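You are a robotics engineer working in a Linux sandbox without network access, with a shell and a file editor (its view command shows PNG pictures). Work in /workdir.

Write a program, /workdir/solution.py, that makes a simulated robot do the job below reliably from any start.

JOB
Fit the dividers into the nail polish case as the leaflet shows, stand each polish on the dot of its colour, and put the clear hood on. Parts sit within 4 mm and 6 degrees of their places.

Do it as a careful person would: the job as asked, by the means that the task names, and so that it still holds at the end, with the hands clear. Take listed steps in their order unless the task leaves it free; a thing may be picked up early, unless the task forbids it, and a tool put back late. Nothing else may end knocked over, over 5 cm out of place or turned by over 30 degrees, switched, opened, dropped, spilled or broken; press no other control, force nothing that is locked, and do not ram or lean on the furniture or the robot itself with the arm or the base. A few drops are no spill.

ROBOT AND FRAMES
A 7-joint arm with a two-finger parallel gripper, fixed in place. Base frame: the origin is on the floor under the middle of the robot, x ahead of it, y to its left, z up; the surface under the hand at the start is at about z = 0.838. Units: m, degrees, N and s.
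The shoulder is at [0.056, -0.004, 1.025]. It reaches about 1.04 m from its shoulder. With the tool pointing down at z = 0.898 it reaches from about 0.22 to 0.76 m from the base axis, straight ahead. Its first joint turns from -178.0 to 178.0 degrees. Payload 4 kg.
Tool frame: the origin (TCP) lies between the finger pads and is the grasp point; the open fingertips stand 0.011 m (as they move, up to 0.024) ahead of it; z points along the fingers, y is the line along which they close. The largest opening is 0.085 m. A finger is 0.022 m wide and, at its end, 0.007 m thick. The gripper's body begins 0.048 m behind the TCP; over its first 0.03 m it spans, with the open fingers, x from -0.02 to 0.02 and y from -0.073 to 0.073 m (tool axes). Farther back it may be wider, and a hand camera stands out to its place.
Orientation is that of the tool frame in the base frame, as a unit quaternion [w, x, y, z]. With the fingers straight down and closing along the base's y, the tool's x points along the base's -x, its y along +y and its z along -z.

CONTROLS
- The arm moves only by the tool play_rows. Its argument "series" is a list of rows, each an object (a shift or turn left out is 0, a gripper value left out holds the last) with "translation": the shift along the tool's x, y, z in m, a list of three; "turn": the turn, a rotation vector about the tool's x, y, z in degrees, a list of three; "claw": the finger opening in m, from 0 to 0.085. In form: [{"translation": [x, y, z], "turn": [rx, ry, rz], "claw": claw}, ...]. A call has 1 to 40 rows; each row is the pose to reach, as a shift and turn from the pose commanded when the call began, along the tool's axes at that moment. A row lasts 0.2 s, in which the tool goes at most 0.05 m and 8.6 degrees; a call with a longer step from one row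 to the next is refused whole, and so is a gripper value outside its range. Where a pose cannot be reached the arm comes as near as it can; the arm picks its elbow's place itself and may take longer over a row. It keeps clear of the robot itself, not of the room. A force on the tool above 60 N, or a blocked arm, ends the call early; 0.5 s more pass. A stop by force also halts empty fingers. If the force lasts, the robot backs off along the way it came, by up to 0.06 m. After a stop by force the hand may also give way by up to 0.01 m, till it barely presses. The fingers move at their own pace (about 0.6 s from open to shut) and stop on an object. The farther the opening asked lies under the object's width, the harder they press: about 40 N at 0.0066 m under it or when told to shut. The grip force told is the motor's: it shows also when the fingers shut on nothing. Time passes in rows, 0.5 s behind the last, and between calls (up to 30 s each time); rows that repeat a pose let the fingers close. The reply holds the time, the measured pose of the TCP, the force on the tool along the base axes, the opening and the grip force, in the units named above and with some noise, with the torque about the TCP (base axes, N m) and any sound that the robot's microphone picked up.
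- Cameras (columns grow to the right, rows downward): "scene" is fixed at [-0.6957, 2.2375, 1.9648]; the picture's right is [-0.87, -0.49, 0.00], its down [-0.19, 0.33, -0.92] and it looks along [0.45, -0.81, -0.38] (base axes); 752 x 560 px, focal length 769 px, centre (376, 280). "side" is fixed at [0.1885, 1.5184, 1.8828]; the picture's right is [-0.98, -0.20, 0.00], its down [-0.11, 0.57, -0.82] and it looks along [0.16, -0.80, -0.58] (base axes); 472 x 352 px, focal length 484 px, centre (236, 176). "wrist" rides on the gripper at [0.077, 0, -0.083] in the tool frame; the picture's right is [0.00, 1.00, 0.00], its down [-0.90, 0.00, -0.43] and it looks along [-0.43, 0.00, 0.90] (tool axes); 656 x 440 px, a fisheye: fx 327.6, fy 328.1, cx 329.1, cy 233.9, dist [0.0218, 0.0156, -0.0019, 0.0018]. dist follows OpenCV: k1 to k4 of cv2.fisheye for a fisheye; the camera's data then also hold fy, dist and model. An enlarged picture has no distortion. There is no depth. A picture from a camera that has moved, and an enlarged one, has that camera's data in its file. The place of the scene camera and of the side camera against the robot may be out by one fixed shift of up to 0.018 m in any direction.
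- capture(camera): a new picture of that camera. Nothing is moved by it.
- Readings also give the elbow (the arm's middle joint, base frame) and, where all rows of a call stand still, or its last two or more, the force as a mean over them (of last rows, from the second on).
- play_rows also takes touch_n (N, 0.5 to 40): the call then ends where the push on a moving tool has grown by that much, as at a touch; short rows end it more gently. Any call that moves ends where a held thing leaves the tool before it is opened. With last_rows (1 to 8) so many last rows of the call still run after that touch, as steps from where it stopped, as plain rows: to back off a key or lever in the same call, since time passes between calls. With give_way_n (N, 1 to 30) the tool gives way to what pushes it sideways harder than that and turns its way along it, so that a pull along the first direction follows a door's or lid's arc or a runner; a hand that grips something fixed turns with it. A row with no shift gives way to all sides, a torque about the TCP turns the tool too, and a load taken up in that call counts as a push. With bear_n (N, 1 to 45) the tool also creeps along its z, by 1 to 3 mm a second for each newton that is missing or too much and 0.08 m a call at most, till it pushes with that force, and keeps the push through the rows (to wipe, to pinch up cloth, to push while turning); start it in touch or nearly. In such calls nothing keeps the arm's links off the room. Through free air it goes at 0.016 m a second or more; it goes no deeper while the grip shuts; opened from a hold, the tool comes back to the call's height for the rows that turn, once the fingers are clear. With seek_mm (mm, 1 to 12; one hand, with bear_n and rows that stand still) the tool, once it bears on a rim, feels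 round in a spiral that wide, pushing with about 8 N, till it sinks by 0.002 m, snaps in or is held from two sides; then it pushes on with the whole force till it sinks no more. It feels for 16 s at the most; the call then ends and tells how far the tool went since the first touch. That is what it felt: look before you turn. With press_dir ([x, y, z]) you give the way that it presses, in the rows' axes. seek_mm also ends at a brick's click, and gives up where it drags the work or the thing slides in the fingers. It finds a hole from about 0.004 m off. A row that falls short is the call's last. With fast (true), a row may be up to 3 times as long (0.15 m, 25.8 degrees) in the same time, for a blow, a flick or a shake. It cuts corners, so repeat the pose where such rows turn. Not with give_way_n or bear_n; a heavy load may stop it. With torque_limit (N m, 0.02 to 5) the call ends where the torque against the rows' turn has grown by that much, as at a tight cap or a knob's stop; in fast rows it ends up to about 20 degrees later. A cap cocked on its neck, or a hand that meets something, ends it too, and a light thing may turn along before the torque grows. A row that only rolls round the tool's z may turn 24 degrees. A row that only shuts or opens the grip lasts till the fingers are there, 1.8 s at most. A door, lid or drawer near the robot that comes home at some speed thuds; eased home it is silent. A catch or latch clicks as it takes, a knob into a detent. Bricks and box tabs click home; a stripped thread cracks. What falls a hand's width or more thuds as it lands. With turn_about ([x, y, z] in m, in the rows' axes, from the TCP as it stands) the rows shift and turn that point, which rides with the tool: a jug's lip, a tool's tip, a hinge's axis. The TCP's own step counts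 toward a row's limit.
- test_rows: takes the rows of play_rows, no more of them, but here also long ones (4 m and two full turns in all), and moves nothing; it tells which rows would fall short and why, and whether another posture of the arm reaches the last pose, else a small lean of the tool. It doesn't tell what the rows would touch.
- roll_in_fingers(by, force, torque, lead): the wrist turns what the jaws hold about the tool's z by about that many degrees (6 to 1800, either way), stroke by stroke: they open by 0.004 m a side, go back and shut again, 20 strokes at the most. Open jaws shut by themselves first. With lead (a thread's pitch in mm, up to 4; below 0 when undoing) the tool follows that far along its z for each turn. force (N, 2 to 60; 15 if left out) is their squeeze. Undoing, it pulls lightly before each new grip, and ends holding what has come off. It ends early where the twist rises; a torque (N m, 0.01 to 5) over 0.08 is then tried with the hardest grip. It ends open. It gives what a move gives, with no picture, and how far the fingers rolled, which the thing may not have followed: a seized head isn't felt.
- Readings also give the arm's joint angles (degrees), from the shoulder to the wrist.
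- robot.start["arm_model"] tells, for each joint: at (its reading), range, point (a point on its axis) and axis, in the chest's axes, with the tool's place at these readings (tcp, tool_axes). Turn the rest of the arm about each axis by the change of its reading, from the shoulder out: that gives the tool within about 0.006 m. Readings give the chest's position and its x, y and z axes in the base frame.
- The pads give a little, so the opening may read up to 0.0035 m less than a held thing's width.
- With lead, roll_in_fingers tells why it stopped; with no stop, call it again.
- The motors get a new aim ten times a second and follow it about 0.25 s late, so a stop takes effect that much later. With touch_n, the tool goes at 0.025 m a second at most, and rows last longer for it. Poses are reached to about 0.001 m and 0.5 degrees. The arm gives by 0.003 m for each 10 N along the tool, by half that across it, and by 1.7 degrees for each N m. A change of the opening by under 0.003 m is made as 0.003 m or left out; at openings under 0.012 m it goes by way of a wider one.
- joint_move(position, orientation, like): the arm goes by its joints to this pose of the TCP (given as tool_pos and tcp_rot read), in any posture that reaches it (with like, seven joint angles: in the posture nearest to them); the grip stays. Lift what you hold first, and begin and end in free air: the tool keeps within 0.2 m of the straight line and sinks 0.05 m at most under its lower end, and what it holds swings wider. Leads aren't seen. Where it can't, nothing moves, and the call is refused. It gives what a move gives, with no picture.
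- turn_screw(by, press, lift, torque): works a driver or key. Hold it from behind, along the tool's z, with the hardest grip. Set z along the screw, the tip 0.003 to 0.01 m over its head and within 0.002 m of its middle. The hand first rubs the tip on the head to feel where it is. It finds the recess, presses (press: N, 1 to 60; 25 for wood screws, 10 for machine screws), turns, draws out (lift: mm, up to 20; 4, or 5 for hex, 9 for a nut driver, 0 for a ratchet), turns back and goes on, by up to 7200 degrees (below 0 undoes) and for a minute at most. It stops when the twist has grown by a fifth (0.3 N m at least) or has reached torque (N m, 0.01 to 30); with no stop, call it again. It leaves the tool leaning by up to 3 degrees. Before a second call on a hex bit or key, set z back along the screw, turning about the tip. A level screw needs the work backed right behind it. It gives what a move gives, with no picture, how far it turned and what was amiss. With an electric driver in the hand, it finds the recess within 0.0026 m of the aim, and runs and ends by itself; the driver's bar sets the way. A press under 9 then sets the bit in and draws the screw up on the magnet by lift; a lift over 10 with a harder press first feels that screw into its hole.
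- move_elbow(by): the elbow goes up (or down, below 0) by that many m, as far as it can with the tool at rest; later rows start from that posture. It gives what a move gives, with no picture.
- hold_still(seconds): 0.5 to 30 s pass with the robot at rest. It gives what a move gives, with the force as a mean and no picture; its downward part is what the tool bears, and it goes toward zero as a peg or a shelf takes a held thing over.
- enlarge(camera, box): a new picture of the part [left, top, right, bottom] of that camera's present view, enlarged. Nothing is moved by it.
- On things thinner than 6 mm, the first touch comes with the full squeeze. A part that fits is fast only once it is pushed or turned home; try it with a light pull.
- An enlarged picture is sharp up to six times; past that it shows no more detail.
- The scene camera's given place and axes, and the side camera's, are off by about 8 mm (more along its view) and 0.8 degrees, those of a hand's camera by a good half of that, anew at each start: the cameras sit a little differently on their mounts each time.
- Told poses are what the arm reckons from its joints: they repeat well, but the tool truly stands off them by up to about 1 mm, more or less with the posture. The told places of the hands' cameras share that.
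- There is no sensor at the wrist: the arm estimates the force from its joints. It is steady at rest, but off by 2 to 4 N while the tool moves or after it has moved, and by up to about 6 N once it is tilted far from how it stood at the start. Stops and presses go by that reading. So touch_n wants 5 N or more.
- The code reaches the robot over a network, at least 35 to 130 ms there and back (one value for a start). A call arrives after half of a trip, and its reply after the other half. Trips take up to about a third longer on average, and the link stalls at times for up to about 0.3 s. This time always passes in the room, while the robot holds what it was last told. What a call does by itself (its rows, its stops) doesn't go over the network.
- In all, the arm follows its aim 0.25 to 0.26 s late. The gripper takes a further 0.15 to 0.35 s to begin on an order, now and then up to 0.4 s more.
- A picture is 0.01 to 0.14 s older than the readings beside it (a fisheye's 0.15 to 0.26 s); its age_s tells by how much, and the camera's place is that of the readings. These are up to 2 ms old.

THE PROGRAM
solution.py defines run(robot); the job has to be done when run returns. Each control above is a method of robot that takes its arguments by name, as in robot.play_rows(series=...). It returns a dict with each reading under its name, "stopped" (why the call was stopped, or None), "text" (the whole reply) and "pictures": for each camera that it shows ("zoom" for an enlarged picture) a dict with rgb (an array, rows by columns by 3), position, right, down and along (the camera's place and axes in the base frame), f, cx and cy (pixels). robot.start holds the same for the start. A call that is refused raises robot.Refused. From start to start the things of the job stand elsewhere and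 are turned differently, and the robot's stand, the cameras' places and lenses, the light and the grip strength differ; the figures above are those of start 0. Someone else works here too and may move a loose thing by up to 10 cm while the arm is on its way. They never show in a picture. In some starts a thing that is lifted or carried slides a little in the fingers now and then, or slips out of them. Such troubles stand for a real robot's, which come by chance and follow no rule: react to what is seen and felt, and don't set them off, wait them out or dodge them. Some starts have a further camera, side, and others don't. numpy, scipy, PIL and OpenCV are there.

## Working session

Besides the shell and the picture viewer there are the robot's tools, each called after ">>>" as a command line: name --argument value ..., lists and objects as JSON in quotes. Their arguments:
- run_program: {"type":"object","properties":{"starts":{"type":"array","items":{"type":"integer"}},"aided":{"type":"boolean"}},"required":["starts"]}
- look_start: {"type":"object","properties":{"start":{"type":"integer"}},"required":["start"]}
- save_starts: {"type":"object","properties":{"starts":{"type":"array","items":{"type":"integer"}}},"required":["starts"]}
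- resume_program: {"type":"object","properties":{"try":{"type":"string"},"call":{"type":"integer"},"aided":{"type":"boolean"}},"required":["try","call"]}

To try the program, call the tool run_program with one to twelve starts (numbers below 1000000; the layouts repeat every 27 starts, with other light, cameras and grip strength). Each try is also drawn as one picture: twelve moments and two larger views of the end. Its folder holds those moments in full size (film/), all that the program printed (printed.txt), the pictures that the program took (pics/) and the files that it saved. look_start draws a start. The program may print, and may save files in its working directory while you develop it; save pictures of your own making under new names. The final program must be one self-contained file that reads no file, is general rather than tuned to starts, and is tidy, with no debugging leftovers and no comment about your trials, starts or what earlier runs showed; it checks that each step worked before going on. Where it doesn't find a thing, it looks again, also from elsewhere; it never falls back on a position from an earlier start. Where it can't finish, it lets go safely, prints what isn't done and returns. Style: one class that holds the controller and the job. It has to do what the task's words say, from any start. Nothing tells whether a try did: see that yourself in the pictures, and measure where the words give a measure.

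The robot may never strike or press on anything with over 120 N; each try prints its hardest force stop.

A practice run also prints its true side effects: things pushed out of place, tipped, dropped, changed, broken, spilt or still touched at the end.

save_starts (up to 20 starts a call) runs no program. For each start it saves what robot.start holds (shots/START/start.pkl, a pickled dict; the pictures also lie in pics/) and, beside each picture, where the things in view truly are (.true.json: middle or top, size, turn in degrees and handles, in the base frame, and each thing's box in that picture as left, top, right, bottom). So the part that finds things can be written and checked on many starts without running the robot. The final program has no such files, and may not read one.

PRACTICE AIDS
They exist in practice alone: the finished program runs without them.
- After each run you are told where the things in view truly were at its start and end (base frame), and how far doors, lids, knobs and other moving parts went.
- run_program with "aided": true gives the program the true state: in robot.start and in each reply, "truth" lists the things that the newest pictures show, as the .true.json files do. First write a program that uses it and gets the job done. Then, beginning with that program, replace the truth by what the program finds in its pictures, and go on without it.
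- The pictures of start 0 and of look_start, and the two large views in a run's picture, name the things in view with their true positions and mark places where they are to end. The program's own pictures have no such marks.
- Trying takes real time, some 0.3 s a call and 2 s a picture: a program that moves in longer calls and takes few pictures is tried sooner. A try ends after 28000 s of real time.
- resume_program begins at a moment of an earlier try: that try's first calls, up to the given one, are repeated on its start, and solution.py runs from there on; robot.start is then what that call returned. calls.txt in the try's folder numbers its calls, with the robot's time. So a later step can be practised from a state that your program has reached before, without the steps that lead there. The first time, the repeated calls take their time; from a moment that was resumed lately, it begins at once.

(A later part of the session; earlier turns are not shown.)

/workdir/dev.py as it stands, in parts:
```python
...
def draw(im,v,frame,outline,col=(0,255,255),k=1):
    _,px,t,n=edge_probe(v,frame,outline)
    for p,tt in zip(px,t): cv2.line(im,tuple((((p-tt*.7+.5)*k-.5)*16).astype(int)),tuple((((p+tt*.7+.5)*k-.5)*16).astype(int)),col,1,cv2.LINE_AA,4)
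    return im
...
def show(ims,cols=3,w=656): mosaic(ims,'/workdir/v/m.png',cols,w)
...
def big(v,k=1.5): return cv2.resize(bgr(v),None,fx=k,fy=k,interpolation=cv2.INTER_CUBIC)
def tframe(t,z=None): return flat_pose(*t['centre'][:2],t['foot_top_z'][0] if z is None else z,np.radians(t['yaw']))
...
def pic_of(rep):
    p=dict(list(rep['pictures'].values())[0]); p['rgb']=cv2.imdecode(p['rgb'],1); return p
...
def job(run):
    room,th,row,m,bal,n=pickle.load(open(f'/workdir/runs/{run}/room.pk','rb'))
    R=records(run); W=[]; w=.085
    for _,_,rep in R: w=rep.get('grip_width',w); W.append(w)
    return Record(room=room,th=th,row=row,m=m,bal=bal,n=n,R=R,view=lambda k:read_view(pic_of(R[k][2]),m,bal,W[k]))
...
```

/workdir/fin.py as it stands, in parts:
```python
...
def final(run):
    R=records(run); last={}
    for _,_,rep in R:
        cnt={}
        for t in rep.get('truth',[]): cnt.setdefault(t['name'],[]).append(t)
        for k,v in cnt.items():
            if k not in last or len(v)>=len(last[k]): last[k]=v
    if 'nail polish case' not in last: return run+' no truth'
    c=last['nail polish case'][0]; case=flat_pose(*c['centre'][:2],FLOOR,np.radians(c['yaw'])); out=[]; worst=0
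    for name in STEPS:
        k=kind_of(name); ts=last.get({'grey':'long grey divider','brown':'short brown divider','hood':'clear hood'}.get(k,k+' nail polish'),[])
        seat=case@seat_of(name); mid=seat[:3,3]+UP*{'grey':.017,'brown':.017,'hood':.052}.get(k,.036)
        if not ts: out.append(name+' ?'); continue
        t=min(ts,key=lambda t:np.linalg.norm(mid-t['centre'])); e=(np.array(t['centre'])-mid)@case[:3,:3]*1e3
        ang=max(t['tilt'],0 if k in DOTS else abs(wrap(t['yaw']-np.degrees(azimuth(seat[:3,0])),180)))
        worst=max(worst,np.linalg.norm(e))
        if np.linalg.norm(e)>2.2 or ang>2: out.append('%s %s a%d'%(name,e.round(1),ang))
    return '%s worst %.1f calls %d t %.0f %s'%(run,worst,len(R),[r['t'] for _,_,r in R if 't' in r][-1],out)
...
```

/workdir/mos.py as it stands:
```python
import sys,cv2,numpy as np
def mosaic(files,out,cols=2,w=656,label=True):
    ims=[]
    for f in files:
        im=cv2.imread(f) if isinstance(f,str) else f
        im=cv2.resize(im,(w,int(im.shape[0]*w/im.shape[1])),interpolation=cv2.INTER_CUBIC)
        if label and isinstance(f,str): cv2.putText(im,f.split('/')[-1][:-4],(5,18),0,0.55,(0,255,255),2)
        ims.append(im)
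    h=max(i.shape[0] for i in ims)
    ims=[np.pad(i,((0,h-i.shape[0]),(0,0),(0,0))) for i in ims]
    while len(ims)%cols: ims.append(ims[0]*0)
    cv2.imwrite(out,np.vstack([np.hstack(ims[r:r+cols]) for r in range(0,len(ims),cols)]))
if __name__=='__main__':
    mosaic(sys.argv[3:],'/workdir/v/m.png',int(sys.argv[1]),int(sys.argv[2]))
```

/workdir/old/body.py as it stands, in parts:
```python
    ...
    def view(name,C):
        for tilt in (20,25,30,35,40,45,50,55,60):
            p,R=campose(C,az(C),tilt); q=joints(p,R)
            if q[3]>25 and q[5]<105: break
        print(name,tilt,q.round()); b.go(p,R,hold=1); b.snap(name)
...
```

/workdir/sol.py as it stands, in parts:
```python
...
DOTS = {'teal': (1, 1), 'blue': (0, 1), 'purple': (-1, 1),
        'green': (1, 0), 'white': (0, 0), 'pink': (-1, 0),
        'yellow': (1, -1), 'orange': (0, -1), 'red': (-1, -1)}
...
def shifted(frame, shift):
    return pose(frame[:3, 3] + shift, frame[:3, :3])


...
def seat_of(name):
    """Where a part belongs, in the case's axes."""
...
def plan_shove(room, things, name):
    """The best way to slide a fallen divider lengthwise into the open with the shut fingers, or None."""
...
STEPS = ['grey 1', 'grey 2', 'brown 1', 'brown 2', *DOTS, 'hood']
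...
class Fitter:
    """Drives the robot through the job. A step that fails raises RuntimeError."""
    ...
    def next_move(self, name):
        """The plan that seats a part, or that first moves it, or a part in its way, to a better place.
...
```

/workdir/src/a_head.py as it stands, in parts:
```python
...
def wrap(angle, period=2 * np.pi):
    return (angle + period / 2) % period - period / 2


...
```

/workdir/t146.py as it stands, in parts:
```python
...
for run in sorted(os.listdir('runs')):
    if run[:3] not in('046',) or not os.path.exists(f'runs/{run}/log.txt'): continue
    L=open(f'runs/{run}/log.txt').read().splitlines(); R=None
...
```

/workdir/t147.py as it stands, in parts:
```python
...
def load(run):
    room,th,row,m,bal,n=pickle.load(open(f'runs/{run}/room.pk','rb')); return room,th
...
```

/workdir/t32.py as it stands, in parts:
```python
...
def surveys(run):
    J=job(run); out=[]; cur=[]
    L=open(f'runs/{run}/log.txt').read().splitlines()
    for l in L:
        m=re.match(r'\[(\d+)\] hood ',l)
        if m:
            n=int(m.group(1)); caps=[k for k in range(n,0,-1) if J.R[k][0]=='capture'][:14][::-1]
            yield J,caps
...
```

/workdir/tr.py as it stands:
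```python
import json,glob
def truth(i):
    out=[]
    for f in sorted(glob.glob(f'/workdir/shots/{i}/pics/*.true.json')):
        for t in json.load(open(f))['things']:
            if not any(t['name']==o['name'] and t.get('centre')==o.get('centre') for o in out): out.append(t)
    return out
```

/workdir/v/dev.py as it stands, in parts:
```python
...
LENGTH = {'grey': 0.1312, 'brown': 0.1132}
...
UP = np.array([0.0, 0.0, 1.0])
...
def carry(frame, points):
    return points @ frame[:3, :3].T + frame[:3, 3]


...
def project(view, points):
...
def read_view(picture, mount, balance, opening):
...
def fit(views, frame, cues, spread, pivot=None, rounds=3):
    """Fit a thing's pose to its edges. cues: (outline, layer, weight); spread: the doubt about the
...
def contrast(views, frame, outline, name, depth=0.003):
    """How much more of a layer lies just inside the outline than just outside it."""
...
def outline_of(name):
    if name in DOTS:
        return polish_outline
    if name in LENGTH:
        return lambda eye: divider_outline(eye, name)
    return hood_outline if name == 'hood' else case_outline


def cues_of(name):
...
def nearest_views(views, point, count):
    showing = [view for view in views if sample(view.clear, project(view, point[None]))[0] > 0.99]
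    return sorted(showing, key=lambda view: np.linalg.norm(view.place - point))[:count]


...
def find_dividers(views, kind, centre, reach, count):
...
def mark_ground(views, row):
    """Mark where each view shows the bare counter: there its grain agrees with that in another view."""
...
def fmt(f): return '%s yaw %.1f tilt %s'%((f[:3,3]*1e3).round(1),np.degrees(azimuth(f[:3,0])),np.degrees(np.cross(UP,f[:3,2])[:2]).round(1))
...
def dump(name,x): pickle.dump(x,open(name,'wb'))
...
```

View /workdir/v/m.png

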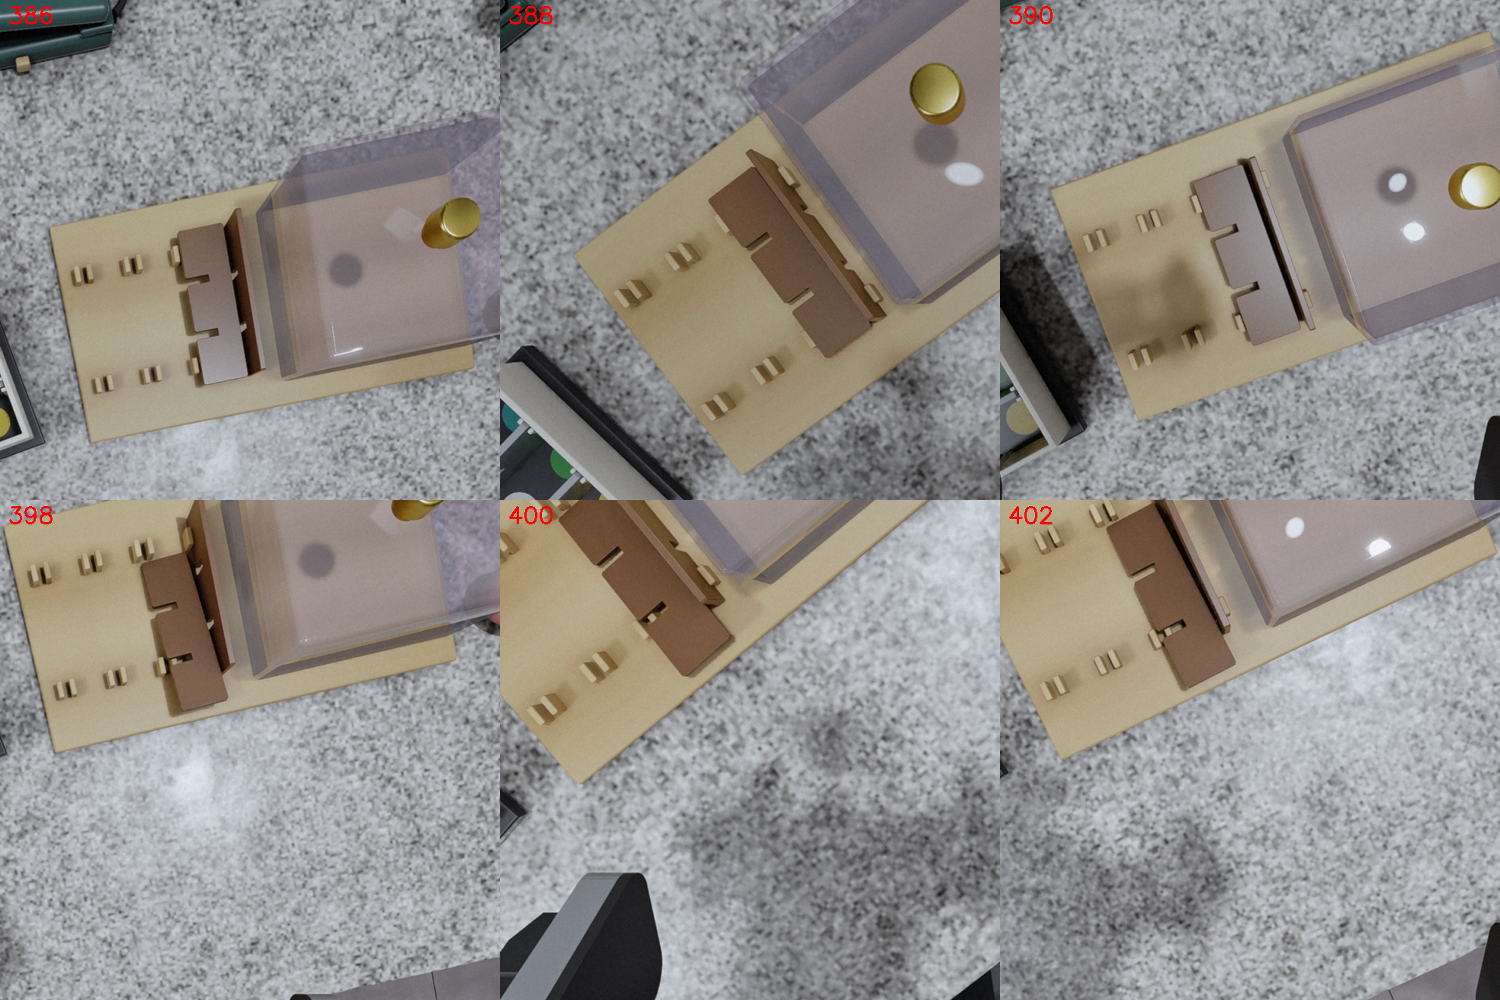

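```bash
cd /workdir && cat > t150.py <<'EOF'
from dev import *
import sol
sol.note=lambda *a:None; sol.plan_text=lambda *a:''
def fitter(run):
    room,th,row,m,bal,n=pickle.load(open(f'runs/{run}/room.pk','rb'))
    F=Fitter.__new__(Fitter); F.room,F.things,F.row=room,th,row
    F.seated={n:seat_of(n) for n in STEPS[:4] if n in th and np.linalg.norm((th['case']@seat_of(n)-th[n])[:3,3])<.002}
    return F
def dry(F,name):
    for _ in range(7):
        if name in F.seated: print('  done'); return
        p=F.next_move(name)
        if p is None: print('  none; shove',plan_shove(F.room,F.things,name) is not None); return
        print('  ',p.name,'seat' if p.seats else fmt(p.goal),'ease %.2f w %.0f'%(p.ease,p.grasp.width*1e3))
        F.things[p.name]=p.goal
        if p.seats: F.seated[p.name]=seat_of(p.name)
if __name__=='__main__':
    F=fitter('046_start217'); print({k:fmt(v) for k,v in F.things.items() if k not in DOTS}); dry(F,'brown 1')
    F=fitter('046_start217'); F.things['brown 1']=shifted(F.things['brown 1'],np.array([.0154,.0157,.002])); dry(F,'brown 1')
    F=fitter('046_start255'); print({k:fmt(v) for k,v in F.things.items() if k not in DOTS}); dry(F,'brown 1')
EOF
OMP_NUM_THREADS=1 python3 t150.py; grep -v "   play\|  route\|candidate\|inspected\|search case\|case again\|SEAT\|again grey" runs/046_start255/log.txt | cut -c1-200 | sed -n 1,45p
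```

```text
{'case': '[401.86 385.35 850.  ] yaw -36.22 tilt [ 0. -0.]', 'brown 2': '[598.93 219.51 846.04] yaw 44.70 tilt [-0.53 -0.52]', 'grey 1': '[413.68 401.48 850.  ] yaw -36.22 tilt [ 0. -0.]', 'grey 2': '[390.04 369.21 850.  ] yaw -36.22 tilt [ 0. -0.]', 'hood': '[669.1  148.54 846.34] yaw 134.77 tilt [ 0.06 -0.01]', 'brown 1': '[554.41 230.81 856.36] yaw 46.81 tilt [38.86 42.02]'}
   hood [477.57  49.15 838.  ] yaw 134.77 tilt [0. 0.] ease 2.26 w 24
   brown 1 [438.49  88.55 922.  ] yaw -135.23 tilt [-40.68 -40.35] ease 0.88 w 34
   brown 1 seat ease 1.02 w 4
  done
  none; shove True
{'case': '[522.56 -11.76 850.  ] yaw -91.05 tilt [-0. -0.]', 'brown 2': '[ 613.73 -256.89  846.04] yaw 4.12 tilt [-0.6  -0.04]', 'brown 1': '[735.82  13.41 838.03] yaw 88.45 tilt [0.01 0.59]', 'grey 1': '[542.55 -12.13 850.  ] yaw -91.05 tilt [-0. -0.]', 'grey 2': '[502.56 -11.39 850.  ] yaw -91.05 tilt [-0. -0.]', 'hood': '[ 626.1  -395.63  842.12] yaw 93.89 tilt [ 0.01 -0.08]'}
  none; shove False
[5]    straighten [ 2. -6.  2. 94.  0. 72. -0.]
[6] case 0.0 1.1906 [523.7  -5.8 850. ] yaw -90.8 tilt [-0.  0.]
[25] mount [ 4.01 -0.87  2.99] [-0.18  0.19  0.19] [522.9 -11.6 850. ] yaw -91.0 tilt [0. 0.] row [548.9 -11.6 838. ] yaw -90.0 tilt [0. 0.]
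[25] BALANCE [182. 168. 152.]
[53] hood 0.4259 [ 626.4 -395.8  842.2] yaw 93.9 tilt [ 0.  -0.1]
[53] grey [0.87, 0.59, 0.33, 0.15]
[53] brown [0.56, 0.31, 0.31, 0.05]
[65] PLAN grey 1 seat m23.6 e1.79 w4 lean 10>10 q7 28>-103 [0.    0.    0.075]
[70] FUSE grey 1 10
[72] LOST grey 1 [ 606.9 -182.1  956.7] yaw 4.5 tilt [-1.1 10.1] None
[72] TROUBLE the grey 1 part slipped out of the fingers 
[86]    straighten [-25.  -1.  14.  88.   0.  72.   0.]
[103] hood 0.4487 [ 626.3 -395.4  842.1] yaw 93.9 tilt [ 0.  -0.1]
[113] grey [0.9, 0.13]
[119] near grey 1 [ 0.608 -0.181  0.863] 0.3987 [ 606.7 -181.1  845.3] yaw 4.7 tilt [ 0.1 -0. ]
[131] PLAN grey 1 seat m23.8 e1.74 w4 lean 5>5 q7 25>-96 [0.    0.    0.075]
[139] LOST grey 1 [533.4 -79.4 958.4] yaw -40.2 tilt [1.7 2.2] stopped in row 11: the held thing left the tool; the commanded pose is now the measured one
[139] TROUBLE the grey 1 part slipped out of the fingers 
[153]    straighten [-2. -1. 37. 89.  1. 72. -0.]
[156]    straighten [-49.  13.   2.  73.  -0.  74.   1.]
[171] hood 0.4562 [ 626.2 -395.7  842.3] yaw 94.1 tilt [ 0.  -0.1]
[181] grey [0.13, 0.12]
[183]    straighten [44. 12. -4. 75.  1. 73. -1.]
[200] stray grey 1 [(0.02, array([0.524, 0.433, 0.846])), (0.06, array([0.521, 0.057, 0.836])), (0.19, array([ 0.527, -0.11 ,  0.837]))]
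[204]    straighten [-27.  -5.   4.  93.   0.  72.  -0.]
[207] near grey 1 [ 0.526 -0.111  0.854] 0.3743 [ 523.5 -110.   837.6] yaw -14.1 tilt [0.2 0.1]
[207] PLAN grey 1 seat m23.0 e1.07 w4 lean 10>10 q7 0>-76 [0.    0.    0.075]
[216] in hand grey 1 0.8664 d[0.2 0.3 0.7] r[-0.  -0.2  0. ] [542.5   3.4 924.9] yaw -91.1 tilt [ 0.1 -0.1]
[220] lowered -0.0012
[228] PLAN grey 2 seat m23.6 e1.79 w4 lean 10>10 q7 31>-104 [0.    0.    0.075]
[237] in hand grey 2 0.8755 d[0.1 0.2 0.5] r[-0.   0.6 -0. ] [502.9   4.4 924.6] yaw -91.0 tilt [-0.7  0.2]
[241] lowered -0.0009
[249] TROUBLE the hand has no room to take the brown 1 part 
[263]    straighten [-9. -1. 30. 89.  1. 72. -0.]
[266]    straighten [-50.  13.  -0.  73.   0.  74.   0.]
[281] hood 0.4279 [ 626.2 -395.6  842.5] yaw 94.3 tilt [ 0.  -0.1]
[293]    straighten [36.  6. -2. 81.  0. 72. -0.]
[304] TROUBLE the hand has no room to take the brown 1 part 
[318]    straighten [-14.  -1.  25.  89.   0.  72.  -0.]
[335] hood 0.5051 [ 626.1 -394.7  842.5] yaw 93.9 tilt [-0.  -0.1]
[363] TROUBLE the hand has no room to take the brown 1 part 
[377]    straighten [-9. -1. 30. 89.  1. 72. -0.]
[380]    straighten [-50.  14.   1.  72.   0.  74.   0.]
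[395] hood 0.435 [ 626.3 -395.8  842.4] yaw 94.1 tilt [-0.  -0.1]
[407]    straighten [36.  6. -3. 81.  0. 73. -0.]
```

```bash
cd /workdir; cat > t151.py <<'EOF'
from dev import *
J=job('046_start255'); N=[n for n in range(26,54) if J.R[n][0]=='capture']; V=[J.view(n) for n in N]
mark_ground(V,J.row)
c=carry(J.row,np.array([.22,0,0])); ims=[]
for s,f in find_dividers(V,'brown',c,.25,8)[:3]:
    near=nearest_views(V,f[:3,3],3)
    print(round(s,2),fmt(f),fit(near,f,cues_of('brown'),[1,1,.5,1,.1,1])[1],[round(contrast([v],f,outline_of('brown'),'brown',.002),2) for v in near])
    for v in near:
        p=project(v,f[:3,3]).astype(int); im=big(v,3); draw(im,v,f,outline_of('brown'),k=3)
        im=cv2.copyMakeBorder(im,300,300,300,300,0); ims.append(im[p[1]*3+100:p[1]*3+500,p[0]*3+100:p[0]*3+500])
show(ims,3,400)
EOF
OMP_NUM_THREADS=1 python3 t151.py; grep -h "^\[[3-6][0-9]\] brown \[" runs/0[2-4]*/log.txt | cut -d' ' -f3- | sort -t, -k2 | head -30
```

```text
0.56 [ 613.73 -256.89  846.04] yaw 4.12 tilt [-0.6  -0.04] 0.8111598299435239 [0.36, 0.14, 0.19]
0.31 [735.82  13.41 838.03] yaw 88.45 tilt [0.01 0.59] 0.6326688577563306 [0.15, 0.11, 0.17]
0.31 [ 616.9  -289.6   846.02] yaw 4.19 tilt [1.3  0.09] 0.5871522809040861 [-0.03, 0.27, 0.24]
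[0.16, 0.15, 0.11, 0.11, 0.1, 0.09, 0.07, 0.04]
[0.59, 0.28, 0.08]
[0.51, 0.3, 0.09]
[0.56, 0.31, 0.31, 0.05]
[0.58, 0.35, 0.09]
[0.44, 0.36, 0.08, 0.06]
[0.57, 0.37, 0.11]
[0.63, 0.37, 0.13]
[0.43, 0.39, 0.08]
[0.73, 0.42, 0.32, 0.05]
[0.65, 0.43, 0.02]
[0.52, 0.43]
[0.64, 0.44, 0.13]
[0.68, 0.45, 0.07]
[0.58, 0.45, 0.09]
[0.71, 0.45, 0.14]
[0.73, 0.45, 0.24, 0.1]
[0.51, 0.45, 0.33, 0.05]
[0.6, 0.46, 0.04]
[0.59, 0.46, 0.1]
[0.75, 0.46, 0.1]
[0.64, 0.46, 0.22]
[0.62, 0.47, 0.09, 0.08]
[0.74, 0.47, 0.13]
[0.69, 0.47, 0.36]
[0.71, 0.47, 0.37]
[0.66, 0.48, 0.1, 0.06]
[0.53, 0.48, 0.11]
[0.82, 0.48, 0.34]
[0.74, 0.49, 0.12]
```

View /workdir/v/m.png

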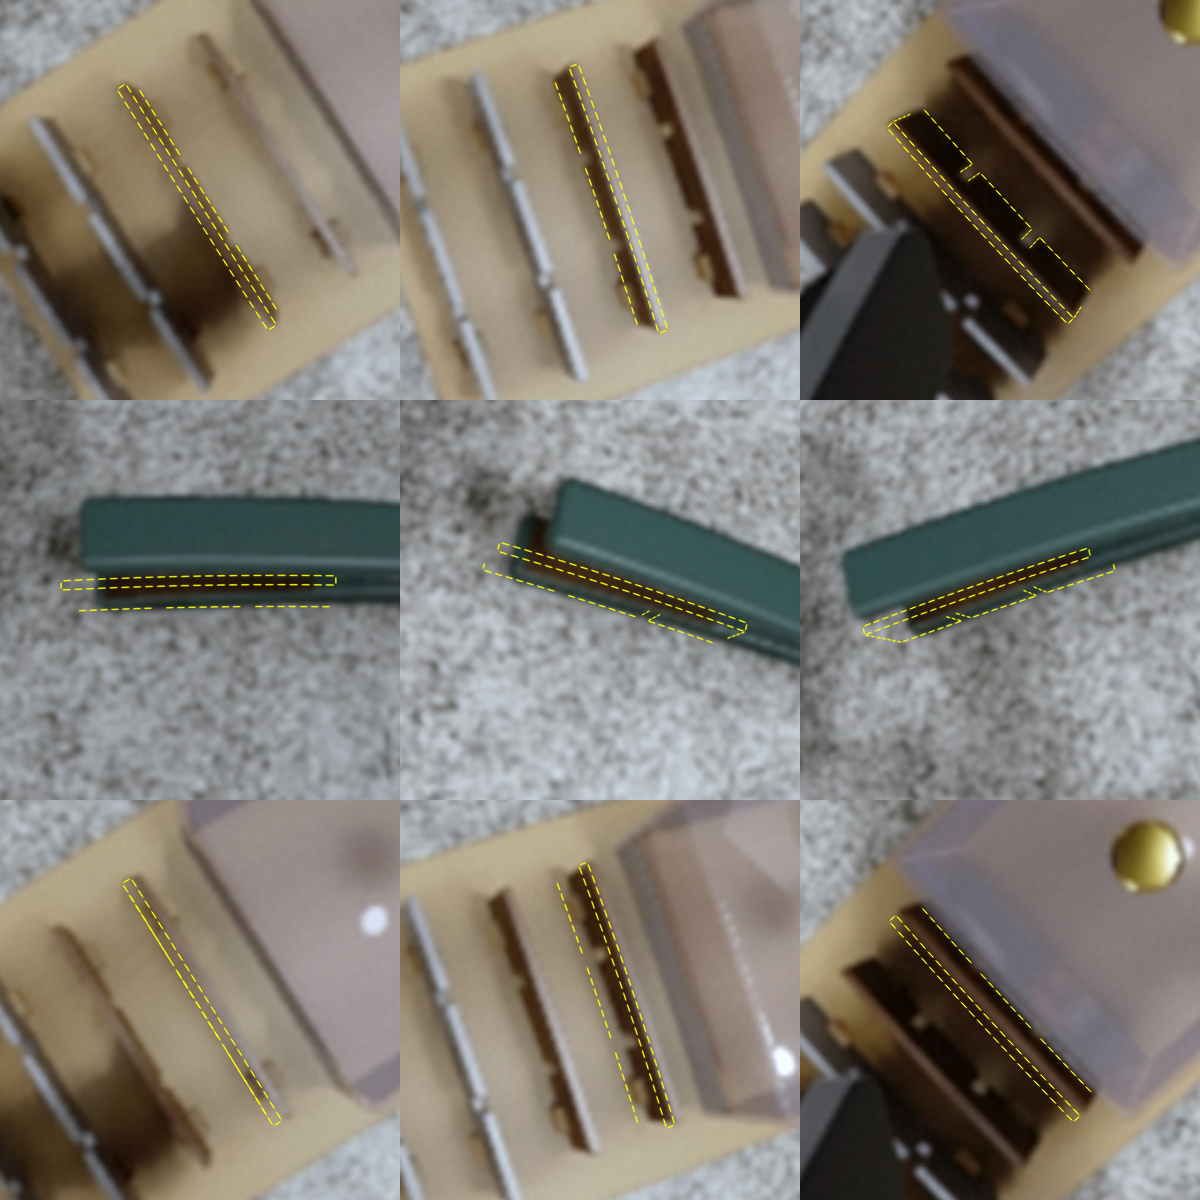

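```bash
cd /workdir && cat > t152.py <<'EOF'
# cache the first survey of every recorded run
from dev import *
import re
os.makedirs('v/first',exist_ok=True)
for run in sorted(os.listdir('runs')):
    if run<'018' or not os.path.exists(f'runs/{run}/room.pk') or not os.path.exists(f'runs/{run}/rec.pk') or os.path.exists(f'v/first/{run}.pk'): continue
    try:
        L=open(f'runs/{run}/log.txt').read()
        a=int(re.search(r'\[(\d+)\] mount',L)[1]); b=int(re.search(r'\[(\d+)\] hood',L)[1])
        room,th,row,m,bal,n=pickle.load(open(f'runs/{run}/room.pk','rb'))
        R=[]
        with open(f'runs/{run}/rec.pk','rb') as f:
            for k in range(b+1): R.append(pickle.load(f))
    except Exception as e: print(run,'skip',repr(e)[:50]); continue
    caps=[r[2] for r in R[a:b+1] if r[0]=='capture']; T={}
    for c in caps:
        for t in c.get('truth',[]): T[t['name'],tuple(t['centre'])]=t
    if not T: print(run,'no truth'); continue
    pickle.dump((caps,row,m,bal,list(T.values())),open(f'v/first/{run}.pk','wb'))
print(len(os.listdir('v/first')))
EOF
OMP_NUM_THREADS=1 python3 t152.py | tail -30; python3 - <<'EOF'
import pickle,glob
f=sorted(glob.glob('/workdir/v/first/*.pk'))[-1]
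for t in pickle.load(open(f,'rb'))[4]:
    if 'div' in t['name']: print(t)
EOF
df -h /workdir | tail -1
```

```text
028_start177 skip TypeError("'NoneType' object is not subscriptable"
65
{'name': 'long grey divider', 'centre': [0.61, -0.182, 0.863], 'size': [0.133, 0.004, 0.034], 'yaw': 4.0, 'tilt': 0, 'foot_top_z': [0.846, 0.88]}
{'name': 'short brown divider', 'centre': [0.616, -0.258, 0.863], 'size': [0.115, 0.004, 0.034], 'yaw': 4.0, 'tilt': 0, 'foot_top_z': [0.846, 0.88]}
{'name': 'long grey divider', 'centre': [0.613, -0.22, 0.863], 'size': [0.133, 0.004, 0.034], 'yaw': 4.0, 'tilt': 0, 'foot_top_z': [0.846, 0.88]}
{'name': 'short brown divider', 'centre': [0.619, -0.295, 0.863], 'size': [0.115, 0.004, 0.034], 'yaw': 4.0, 'tilt': 0, 'foot_top_z': [0.846, 0.88]}
{'name': 'divider board', 'centre': [0.62, -0.317, 0.848], 'size': [0.31, 0.17, 0.02], 'yaw': -86.0, 'tilt': 0, 'foot_top_z': [0.838, 0.858]}
/dev/vda        252G   23G   59G  28% /
```

```bash
cd /workdir && cat > t153.py <<'EOF'
from dev import *
part=int(sys.argv[1]); out=[]
for f in sorted(glob.glob('v/first/*.pk'))[part::2]:
    caps,row,m,bal,T=pickle.load(open(f,'rb')); V=[read_view(pic_of(c),m,bal,.085) for c in caps]
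    c=carry(row,np.array([.22,0,0]))
    mark_ground(V,row)
    for kind in LENGTH:
        TT=[t for t in T if kind+' divider' in t['name']]; s=f'{f[8:-3]:14s} {kind:5s} n{len(TT)}'
        for sc,fr in find_dividers(V,kind,c,.25,8):
            e=min(((np.array(t['centre'])-carry(fr,.017*UP))@fr[:3,:3]*1e3 for t in TT),key=np.linalg.norm,default=np.ones(3)*99)
            ok=np.linalg.norm(e)<12
            if ok or sc>.15: s+=f" | {'T' if ok else 'f'}{sc:.2f}{'B' if fr[2,3]>.842 else 'c'}"+(f' {e[0]:.0f},{e[1]:.0f}' if ok else '')
        print(s,flush=True)
EOF
(OMP_NUM_THREADS=1 python3 t153.py 0 > /tmp/d0.txt & OMP_NUM_THREADS=1 python3 t153.py 1 > /tmp/d1.txt; wait); cat /tmp/d0.txt /tmp/d1.txt | sort -k2,2 -k1,1 | sed 's/_start/_/; s/  */ /g' | awk '/ f0|T0\.[0-4]/'
```

```text
018_78 brown n2 | T0.74B -2,-0 | T0.64B -1,-0 | f0.22c | f0.21c
019_81 brown n2 | T0.74B 1,0 | T0.43B -0,1 | f0.30c
019_87 brown n2 | T0.79B -1,-0 | T0.61B -1,-0 | f0.17c
019_88 brown n2 | T0.47B 0,0 | T0.36c 1,-2 | f0.16c
018_78 grey n2 | T0.90B -2,-1 | T0.85B -2,-0 | f0.29c | f0.25c
019_81 grey n2 | T0.93B 1,1 | T0.87B 1,1 | f0.42B | f0.21c | f0.18c | f0.18c
019_82 grey n2 | T0.76B -2,-0 | T0.65B -2,0 | f0.21c | f0.18c | f0.17c
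019_83 grey n2 | T0.95B 1,-1 | T0.81B 1,-0 | f0.41B | f0.23c | f0.19c | f0.19c | f0.15c
019_84 grey n2 | T0.93B -1,-1 | T0.84B -0,-1 | f0.32c | f0.18c | f0.16c | f0.16c
019_87 grey n2 | T0.93B -0,-0 | T0.87B -1,1 | f0.68B | f0.66B | f0.37c | f0.26c | f0.21c
019_88 grey n2 | T0.69B -1,0 | T0.51B -1,-0 | f0.26c | f0.22c
019_90 grey n2 | T0.88B 1,-1 | T0.81B -1,1 | f0.38B | f0.25c | f0.24c | f0.18c | f0.17c
021_111 brown n2 | f0.16c
034_111 brown n2 | T0.53B -0,-0 | T0.48B 0,-1
034_182 brown n2 | T0.43B -1,-1 | T0.39B -2,-1
034_190 brown n2 | T0.71B 1,-1 | T0.67B 1,-1 | f0.15c
034_191 brown n2 | T0.71B 0,0 | T0.63B 1,0 | f0.26c | f0.19c
034_192 brown n2 | T0.74B 0,0 | T0.56B 0,-1 | f0.24c | f0.16c
034_193 brown n2 | T0.84B -0,-0 | T0.69B 0,-0 | f0.17c | f0.16c
034_194 brown n2 | T0.80B 0,-2 | T0.69B -0,-2 | f0.32c | f0.21c
034_195 brown n2 | T0.70B 0,1 | T0.59B 0,0 | f0.20c
035_182 brown n2 | T0.44B -1,-1 | T0.36B 1,-1
035_196 brown n2 | T0.63B 0,-0 | T0.58c 1,-2 | f0.19c
035_198 brown n2 | T0.71B -1,-0 | T0.47B 1,1 | f0.37c | f0.16c
035_200 brown n2 | T0.74B -0,-1 | T0.73B -1,-1 | f0.28c | f0.18c
035_201 brown n2 | T0.51B 0,-1 | T0.30c 1,-3 | f0.18c | f0.15c
037_211 brown n2 | T0.65B 1,-0 | T0.43B -1,-1 | f0.23c | f0.16c
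037_212 brown n2 | T0.69B -0,-0 | T0.56B -1,-1 | f0.27c | f0.19c
037_213 brown n2 | T0.78B -1,-1 | T0.71B -0,-1 | f0.18c
037_214 brown n2 | T0.71B -1,1 | T0.63B 0,-1 | f0.30c | f0.22B
037_215 brown n2 | T0.67B 1,1 | T0.53B 2,1 | f0.31B
037_216 brown n2 | T0.73B -0,0 | T0.42B -0,1 | f0.32c | f0.18c | f0.17c
038_218 brown n2 | T0.71B -0,-0 | T0.68B -0,-0 | f0.16c
038_219 brown n2 | T0.74B -0,-1 | T0.59B 0,-1 | f0.18c
038_220 brown n2 | T0.79B -1,-1 | T0.63B -0,-1 | f0.19c
038_221 brown n2 | T0.76B 1,-1 | T0.69B -0,-0 | f0.42c | f0.21c | f0.15c
038_222 brown n2 | T0.77B -0,-0 | T0.70B -1,-1 | f0.19c
038_223 brown n2 | T0.59B -1,-0 | T0.51c 0,-2 | f0.40c
038_224 brown n2 | T0.68B 0,-1 | T0.45B -0,-1 | f0.19c
038_225 brown n2 | T0.57B -0,1 | T0.37B 0,1
040_229 brown n2 | T0.67B 0,-1 | T0.61B 0,-1 | f0.31c | f0.17c
040_231 brown n2 | T0.63B 0,0 | T0.61B 0,0 | f0.22c
040_234 brown n2 | T0.65B 1,-0 | T0.55B 2,0 | f0.43c | f0.19B
040_235 brown n2 | T0.71B -1,-1 | T0.64B -1,-2 | f0.17B
040_238 brown n2 | T0.65B 1,-1 | T0.53B 0,-1 | f0.19c
040_239 brown n2 | T0.74B -0,-1 | T0.72B -0,-0 | f0.32c | f0.22c
041_241 brown n2 | T0.88B 0,-0 | T0.87B 0,1 | f0.22c
041_242 brown n2 | T0.60B 0,-0 | T0.46B -1,0
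041_243 brown n2 | T0.64B 1,-0 | T0.44B 1,1 | f0.17c
041_245 brown n2 | T0.85B -1,1 | T0.75B -1,1 | f0.22c | f0.21c
041_246 brown n2 | T0.73B 0,-0 | T0.45B 1,-1 | f0.24c | f0.16c
041_247 brown n2 | T0.80B -0,-0 | T0.68B 0,-0 | f0.21c | f0.17c
046_211 brown n2 | T0.64B 1,-1 | T0.46B -1,-2 | f0.26c | f0.22c
046_212 brown n2 | T0.66B 0,-0 | T0.48B 0,-1 | f0.29B | f0.21B
046_213 brown n2 | T0.75B -2,-1 | T0.71B -2,-0 | f0.19c | f0.18B
046_214 brown n2 | T0.71B -0,1 | T0.59B -0,-1 | f0.31c | f0.21c
046_215 brown n2 | T0.66B 0,1 | T0.53B 1,1 | f0.35B
046_255 brown n2 | T0.56B 2,-1 | f0.31c | T0.31B 2,-5 | f0.15c
021_111 grey n2 | f0.15c
034_111 grey n2 | T0.91B -1,-1 | T0.51B -7,-0 | f0.24B | f0.20c | f0.18c
034_182 grey n2 | T0.80B -1,-0 | T0.37B -1,0 | f0.19c | f0.17c
034_190 grey n2 | T0.96B 1,-1 | T0.90B 1,-0 | f0.29c | f0.23c | f0.23c | f0.18c
034_191 grey n2 | T0.96B 0,-0 | T0.79B -0,1 | f0.39B | f0.28c | f0.23c
034_192 grey n2 | T0.93B -1,-0 | T0.88B -1,0 | f0.54B | f0.28c | f0.28c | f0.18c
034_193 grey n2 | T0.90B -0,1 | T0.70B 0,0 | f0.20c | f0.20c | f0.16c
034_194 grey n2 | T0.94B -0,-2 | T0.84B 0,-1 | f0.29c | f0.28c | f0.27c | f0.19c | f0.18c
034_195 grey n2 | T0.92B -0,-0 | T0.80B 0,1 | f0.27c | f0.22c | f0.19c | f0.15c
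035_111 grey n2 | T0.78B -1,-0 | T0.58B -1,0 | f0.24B | f0.19c
035_182 grey n2 | T0.67B -0,0 | T0.37B -0,-1 | f0.20c | f0.16c | f0.15c
035_196 grey n2 | T0.72B 0,-0 | T0.59B -0,-1 | f0.31c | f0.23c | f0.18c | f0.18c | f0.17c
035_197 grey n2 | T0.96B -1,0 | T0.86B -0,1 | f0.26c | f0.26c
035_198 grey n2 | T0.77B 1,1 | T0.73B 0,0 | f0.24c | f0.23c | f0.23c
035_199 grey n2 | T0.97B -0,-0 | T0.87B -0,-0 | f0.29c | f0.25c | f0.22c | f0.20c | f0.17c
035_200 grey n2 | T0.93B -0,-1 | T0.62B -1,-1 | f0.43c | f0.41B | f0.32c | f0.19c | f0.15c
035_201 grey n2 | T0.76B -1,-1 | T0.53B 0,-1 | f0.29B | f0.23c | f0.20c | f0.19c | f0.16c
037_210 grey n2 | T0.92B -1,0 | T0.63B 0,-1 | f0.23c | f0.21c
037_211 grey n2 | T0.94B -0,0 | T0.81B -1,0 | f0.19c | f0.18c | f0.17c | f0.15c
037_212 grey n2 | T0.97B -0,-1 | T0.51B -0,-1 | f0.30c | f0.28c | f0.19c
037_213 grey n2 | T0.94B -1,-2 | T0.86B -0,-1 | f0.27c | f0.20c | f0.15c
037_214 grey n2 | T0.88B -1,0 | T0.82B -1,0 | f0.49B | f0.26c | f0.25c | f0.18c | f0.16c
037_215 grey n2 | T0.95B 1,0 | T0.93B 1,0 | f0.31c | f0.26c | f0.20c | f0.19c
037_216 grey n2 | T0.90B 1,1 | T0.83B 1,1 | f0.33c | f0.19c | f0.18c | f0.16c | f0.15c
037_217 grey n2 | T0.90B -1,-1 | T0.81B -0,-0 | f0.22c | f0.20c | f0.16c | f0.15c
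038_218 grey n2 | T0.96B -0,-0 | T0.89B -0,1 | f0.60B | f0.43B | f0.29c | f0.26c | f0.25c
038_219 grey n2 | T0.91B -1,-1 | T0.80B -1,-1 | f0.29c | f0.21c | f0.17c
038_220 grey n2 | T0.91B -1,0 | T0.88B -0,-0 | f0.25c | f0.21c | f0.19c
038_221 grey n2 | T0.94B 1,-1 | T0.84B 0,-0 | f0.50B | f0.25c | f0.24c | f0.20c
038_222 grey n2 | T0.97B -1,-1 | T0.83B -0,0 | f0.28c | f0.25c | f0.22c | f0.22c
038_223 grey n2 | T0.73B -0,0 | T0.59B -0,-0 | f0.26c | f0.19c | f0.17c
038_224 grey n2 | T0.96B -1,0 | T0.87B -0,-1 | f0.25c | f0.19c
038_225 grey n2 | T0.82B -0,-1 | T0.71B -0,0 | f0.27c | f0.22c | f0.21c | f0.19c | f0.17c | f0.16c
040_229 grey n2 | T0.95B -0,0 | T0.88B 1,-0 | f0.49c | f0.37c | f0.29c | f0.26c | f0.26c
040_231 grey n2 | T0.91B 0,0 | T0.58B 0,0 | f0.30c | f0.18c
040_234 grey n2 | T0.67B 1,0 | T0.44B 1,0 | f0.40B | f0.26c | f0.26c | f0.23B
040_235 grey n2 | T0.96B -1,-2 | T0.79B -1,0 | f0.25c | f0.23c | f0.18c
040_236 grey n2 | T0.88B -0,0 | T0.67B -0,1 | f0.28B | f0.25c | f0.21c | f0.21c
040_237 grey n2 | T0.93B -1,-1 | T0.79B 0,-1 | f0.28c | f0.27c | f0.17c | f0.17c
040_238 grey n2 | T0.95B 0,-0 | T0.92B 0,0 | f0.24c | f0.22c | f0.19c | f0.16c
040_239 grey n2 | T0.95B -0,-2 | T0.62B 0,-1 | f0.44c | f0.23c
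041_240 grey n2 | T0.95B 1,-1 | T0.92B 0,-0 | f0.34c | f0.32c | f0.15c
041_241 grey n2 | T0.96B -0,0 | T0.90B -1,1 | f0.72B | f0.38c | f0.38B | f0.16c
041_242 grey n2 | T0.80B -1,0 | T0.79B -0,-1 | f0.24c | f0.21c | f0.16c | f0.16c
041_243 grey n2 | T0.95B 2,1 | T0.89B 1,0 | f0.31c | f0.20c | f0.19c
041_244 grey n2 | T0.95B -0,-0 | T0.86B -0,-1 | f0.21c | f0.21c | f0.15c
041_245 grey n2 | T0.96B -1,0 | T0.91B -1,1 | f0.57B | f0.54B | f0.35c | f0.21c
041_246 grey n2 | T0.95B -0,-1 | T0.87B -1,-1 | f0.20c | f0.20c
041_247 grey n2 | T0.91B 0,1 | T0.88B 0,0 | f0.33c | f0.25c | f0.20c
046_210 grey n2 | T0.93B -1,-0 | T0.59B 0,-1 | f0.25c | f0.17c
046_211 grey n2 | T0.86B -0,0 | T0.78B -0,-0 | f0.19c | f0.18c | f0.18c | f0.17c
046_212 grey n2 | T0.97B -0,-1 | T0.55B -0,-1 | f0.27c | f0.20c | f0.20c | f0.19c
046_213 grey n2 | T0.95B -1,-2 | T0.83B -1,-1 | f0.33c | f0.26c | f0.22c | f0.17c
046_214 grey n2 | T0.89B -1,0 | T0.84B -1,0 | f0.51B | f0.30c | f0.17c
046_215 grey n2 | T0.95B 1,0 | T0.93B 1,0 | f0.28c | f0.26c | f0.22c | f0.20c
046_217 grey n2 | T0.96B -0,-1 | T0.81B -0,-0 | f0.18c | f0.16c | f0.16c | f0.15c
046_255 grey n2 | T0.87B 1,-1 | T0.59B 2,-1 | f0.33B | f0.19c | f0.15c
```

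```bash
cd /workdir && cat > t154.py <<'EOF'
from dev import *
for i in range(27):
    T=truth(i); b=[t for t in T if t['name']=='divider board']
    if not b: print(i,'no board'); continue
    B=tframe(b[0]); D=sorted([(carry(np.linalg.inv(B),np.array(t['centre']))[:2]*1e3).round().tolist()+[t['name'][:5],wrap(t['yaw']-b[0]['yaw']-90,180)] for t in T if t['name'].endswith('divider')])
    print(i,D)
EOF
python3 t154.py; sed -n '/^def scan/,/^def [a-z]/p' src/a_head.py; sed -n 76,105p src/b_fit.py; sed -n 1,60p src/a_head.py
```

```text
0 [[-136.0, -0.0, 'long ', 0.0], [-98.0, -0.0, 'long ', 0.0], [-59.0, -0.0, 'short', 0.0], [-22.0, -0.0, 'short', 0.0]]
1 no board
2 no board
3 no board
4 no board
5 [[-135.0, 1.0, 'long ', 0.0], [-98.0, 1.0, 'long ', 0.0], [-60.0, 0.0, 'short', 0.0], [-21.0, 0.0, 'short', 0.0]]
6 no board
7 no board
8 [[-136.0, 1.0, 'long ', 0.0], [-98.0, 1.0, 'long ', 0.0], [-60.0, 0.0, 'short', 0.0], [-22.0, 1.0, 'short', 0.0]]
9 [[-136.0, 1.0, 'long ', 0.0], [-98.0, 0.0, 'long ', 0.0], [-60.0, -0.0, 'short', 0.0], [-22.0, -0.0, 'short', 0.0]]
10 [[-137.0, 0.0, 'long ', 0.0], [-99.0, 0.0, 'long ', 0.0], [-60.0, -0.0, 'short', 0.0], [-22.0, -0.0, 'short', 0.0]]
11 no board
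12 no board
13 [[-136.0, 0.0, 'long ', 0.0], [-97.0, -0.0, 'long ', 0.0], [-60.0, -0.0, 'short', 0.0], [-22.0, 0.0, 'short', 0.0]]
14 [[-136.0, 0.0, 'long ', 0.0], [-98.0, 0.0, 'long ', 0.0], [-59.0, 0.0, 'short', 0.0], [-22.0, 0.0, 'short', 0.0]]
15 no board
16 [[-137.0, -1.0, 'long ', 0.0], [-98.0, -0.0, 'long ', 0.0], [-61.0, -0.0, 'short', 0.0], [-23.0, 0.0, 'short', 0.0]]
17 no board
18 no board
19 no board
20 no board
21 no board
22 [[-136.0, -1.0, 'long ', 0.0], [-98.0, -1.0, 'long ', 0.0], [-60.0, -1.0, 'short', 0.0], [-22.0, 0.0, 'short', 0.0]]
23 [[-135.0, 1.0, 'long ', 0.0], [-98.0, 1.0, 'long ', 0.0], [-59.0, 0.0, 'short', 0.0], [-22.0, 0.0, 'short', 0.0]]
24 [[-136.0, 1.0, 'long ', 0.0], [-98.0, 1.0, 'long ', 0.0], [-60.0, 0.0, 'short', 0.0], [-22.0, -0.0, 'short', 0.0]]
25 no board
26 no board
def scan(views, pattern, centre, reach, yaws, count, step=0.002):
    """The best (score, x, y, yaw) of a pattern of (layer, z, points, weight) near the centre."""
    half = int(max(np.linalg.norm(points, axis=1).max() for _, _, points, _ in pattern) / step) + 2
    grid = plan_grid(centre[:2] - reach - half * step, centre[:2] + reach + half * step, step)
    maps = {key: blur(plan_map(views, key[0], grid, key[1]), 0.7) for key in {part[:2] for part in pattern}}
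    rows, columns = grid.shape[0] - 2 * half, grid.shape[1] - 2 * half
    best, best_yaw = np.full((rows, columns), -9, np.float32), np.zeros((rows, columns))
    for yaw in yaws:
        score = np.zeros((rows, columns), np.float32)
        for name, z, points, weight in pattern:
            for i, j in np.round(points @ spin(yaw * UP)[:2, :2].T / step).astype(int) + half:
                score += maps[name, z][j:j + rows, i:i + columns] * np.float32(weight / len(points))
        best_yaw[score > best] = yaw
        best = np.maximum(best, score)
    return [(float(best[j, i]), *grid[j + half, i + half, :2].astype(float), best_yaw[j, i])
            for j, i in peaks(best, count, int(0.03 / step))]
def case_outline(eye):
    return np.vstack([frame_lines(RIM, WALL), rim_outline(eye), base_outline(eye)])


def divider_outline(eye, kind):
    half, slot = LENGTH[kind] / 2, SLOT[kind]
    edges = box_edges([-half, -PLATE / 2, 0.0], [half, PLATE / 2, WALL], eye, spacing=0.005)
    open_side = WALL if kind == 'grey' else 0.0
    edges = edges[(abs(abs(edges[:, 0]) - slot) > 0.0045) | (abs(edges[:, 2] - open_side) > 1e-4)]
    near = np.sign(eye[1]) * PLATE / 2
    cuts = [line([x, near, WALL / 2], [x, near, open_side], [-side, 0, 0], 0.006)
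            for side in (-1, 1) for x in (side * 0.0026 - slot, side * 0.0026 + slot)]
    if kind == 'grey':
        cuts += [line([x, -PLATE / 2, WALL], [x, PLATE / 2, WALL], [-side, 0, 0])
                 for side in (-1, 1) for x in (side * 0.0028 - slot, side * 0.0028 + slot)]
    return np.vstack([edges] + cuts)


def divider_ends(eye, kind):
    """The short edges, with their bevels, that an eye in the divider's own plane sees."""
    half, low = LENGTH[kind] / 2, WALL - BEVEL
    marks = [(half + BEVEL, BEVEL if abs(eye[0]) > half + BEVEL else low), (half + BEVEL, low), (-half, WALL)]
    if kind == 'grey':
        marks += [(slot + x, z) for slot in (-SLOT[kind], SLOT[kind])
                  for x, z in ((0.0036, WALL), (-0.0026, low), (-0.0036, WALL))]
    else:
        marks.append((half, WALL))
    return np.array([[np.sign(eye[0]) * x, 0, z, 0, 0.0013, 0, np.sign(eye[0] * x), 0, 0] for x, z in marks])


"""Assemble the nail polish case: dividers, nine polishes, hood."""
from collections import Counter
from contextlib import suppress
from itertools import product
from types import SimpleNamespace as Record

import cv2
import numpy as np
from scipy import ndimage
from scipy.optimize import least_squares
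from scipy.spatial import cKDTree
from scipy.spatial.transform import Rotation

# Measures in m. Heights of parts count from their own foot.
COUNTER = 0.838
BOARD = COUNTER + 0.008
FLOOR = COUNTER + 0.012
WALL = 0.034
BASE = np.array([0.078, 0.069])
RIM = np.array([0.0707, 0.0616])
PITCH = np.array([0.046, 0.040])
DOT = 0.012
PLATE, BEVEL = 0.004, 0.001
LENGTH = {'grey': 0.1312, 'brown': 0.1132}
SLOT = {'grey': 0.023, 'brown': 0.020}
HOOD = np.array([0.0755, 0.0665, 0.0787])
ROOF, KNOB, KNOB_TOP = 0.082, 0.012, 0.104
BODY = np.array([[0.0, 0.014], [0.001, 0.0149], [0.029, 0.0149], [0.031, 0.0136], [0.036, 0.008]])
CAP = np.array([[0.037, 0.0082], [0.0705, 0.0076], [0.072, 0.006]])
TALL = CAP[-1, 0]

# The leaflet's order, with each dot's place in the case's own axes.
DOTS = {'teal': (1, 1), 'blue': (0, 1), 'purple': (-1, 1),
        'green': (1, 0), 'white': (0, 0), 'pink': (-1, 0),
        'yellow': (1, -1), 'orange': (0, -1), 'red': (-1, -1)}
# A colour's range of hue, how softly that ends, and the saturations at which it is full and gone again.
PAINT = {'teal': (165, 192, 10, 0.33, 2), 'blue': (215, 240, 10, 0.40, 2), 'purple': (262, 292, 10, 0.40, 2),
         'green': (95, 145, 12, 0.36, 2), 'pink': (308, 343, 8, 0.18, 0.62), 'yellow': (51, 66, 4, 0.38, 2),
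         'orange': (20, 34, 4, 0.52, 2), 'red': (348, 371, 7, 0.52, 2), 'wood': (37, 48, 4, 0.20, 0.8),
         'brown': (8, 30, 5, 0.30, 2), 'brass': (44, 58, 4, 0.48, 2)}
# The layers that show a divider however it lies.
SHEEN = {'grey': 'slate', 'brown': 'tan'}
# Red, green and blue against the counter's: the case's floor, and the bright surfaces that may burn out in a picture.
FLOOR_COLOUR = np.array([0.46, 0.47, 0.508])
BRIGHT = np.array([[1.1, 1.1, 1.1], [1.03, 0.95, 0.77], [1.03, 0.92, 0.66], [1.03, 0.6, 0.18], [1.23, 0.88, 0.46],
                   [1.04, 0.96, 0.27], [1.27, 1.26, 0.63], [1.01, 0.69, 0.8], [1.22, 0.95, 1.13], [1.1, 0.33, 0.25],
                   [1.14, 0.44, 0.51], [0.84, 0.52, 1.14], [0.43, 0.68, 1.25], [0.42, 0.99, 0.54], [0.39, 0.99, 1.03]])

UP = np.array([0.0, 0.0, 1.0])
MIDDLE = WALL / 2 * UP
CAMERA = np.array([0.077, 0.0, -0.083])
CAMERA_AXES = np.array([[0.0, -0.9028, -0.43], [1.0, 0.0, 0.0], [0.0, -0.43, 0.9028]])
OPEN = 0.085
RECENT_LAYERS = {}


# ------------------------------------------------------------------ geometry

def unit(v):
    return v / np.maximum(np.linalg.norm(v, axis=-1, keepdims=True), 1e-12)
```

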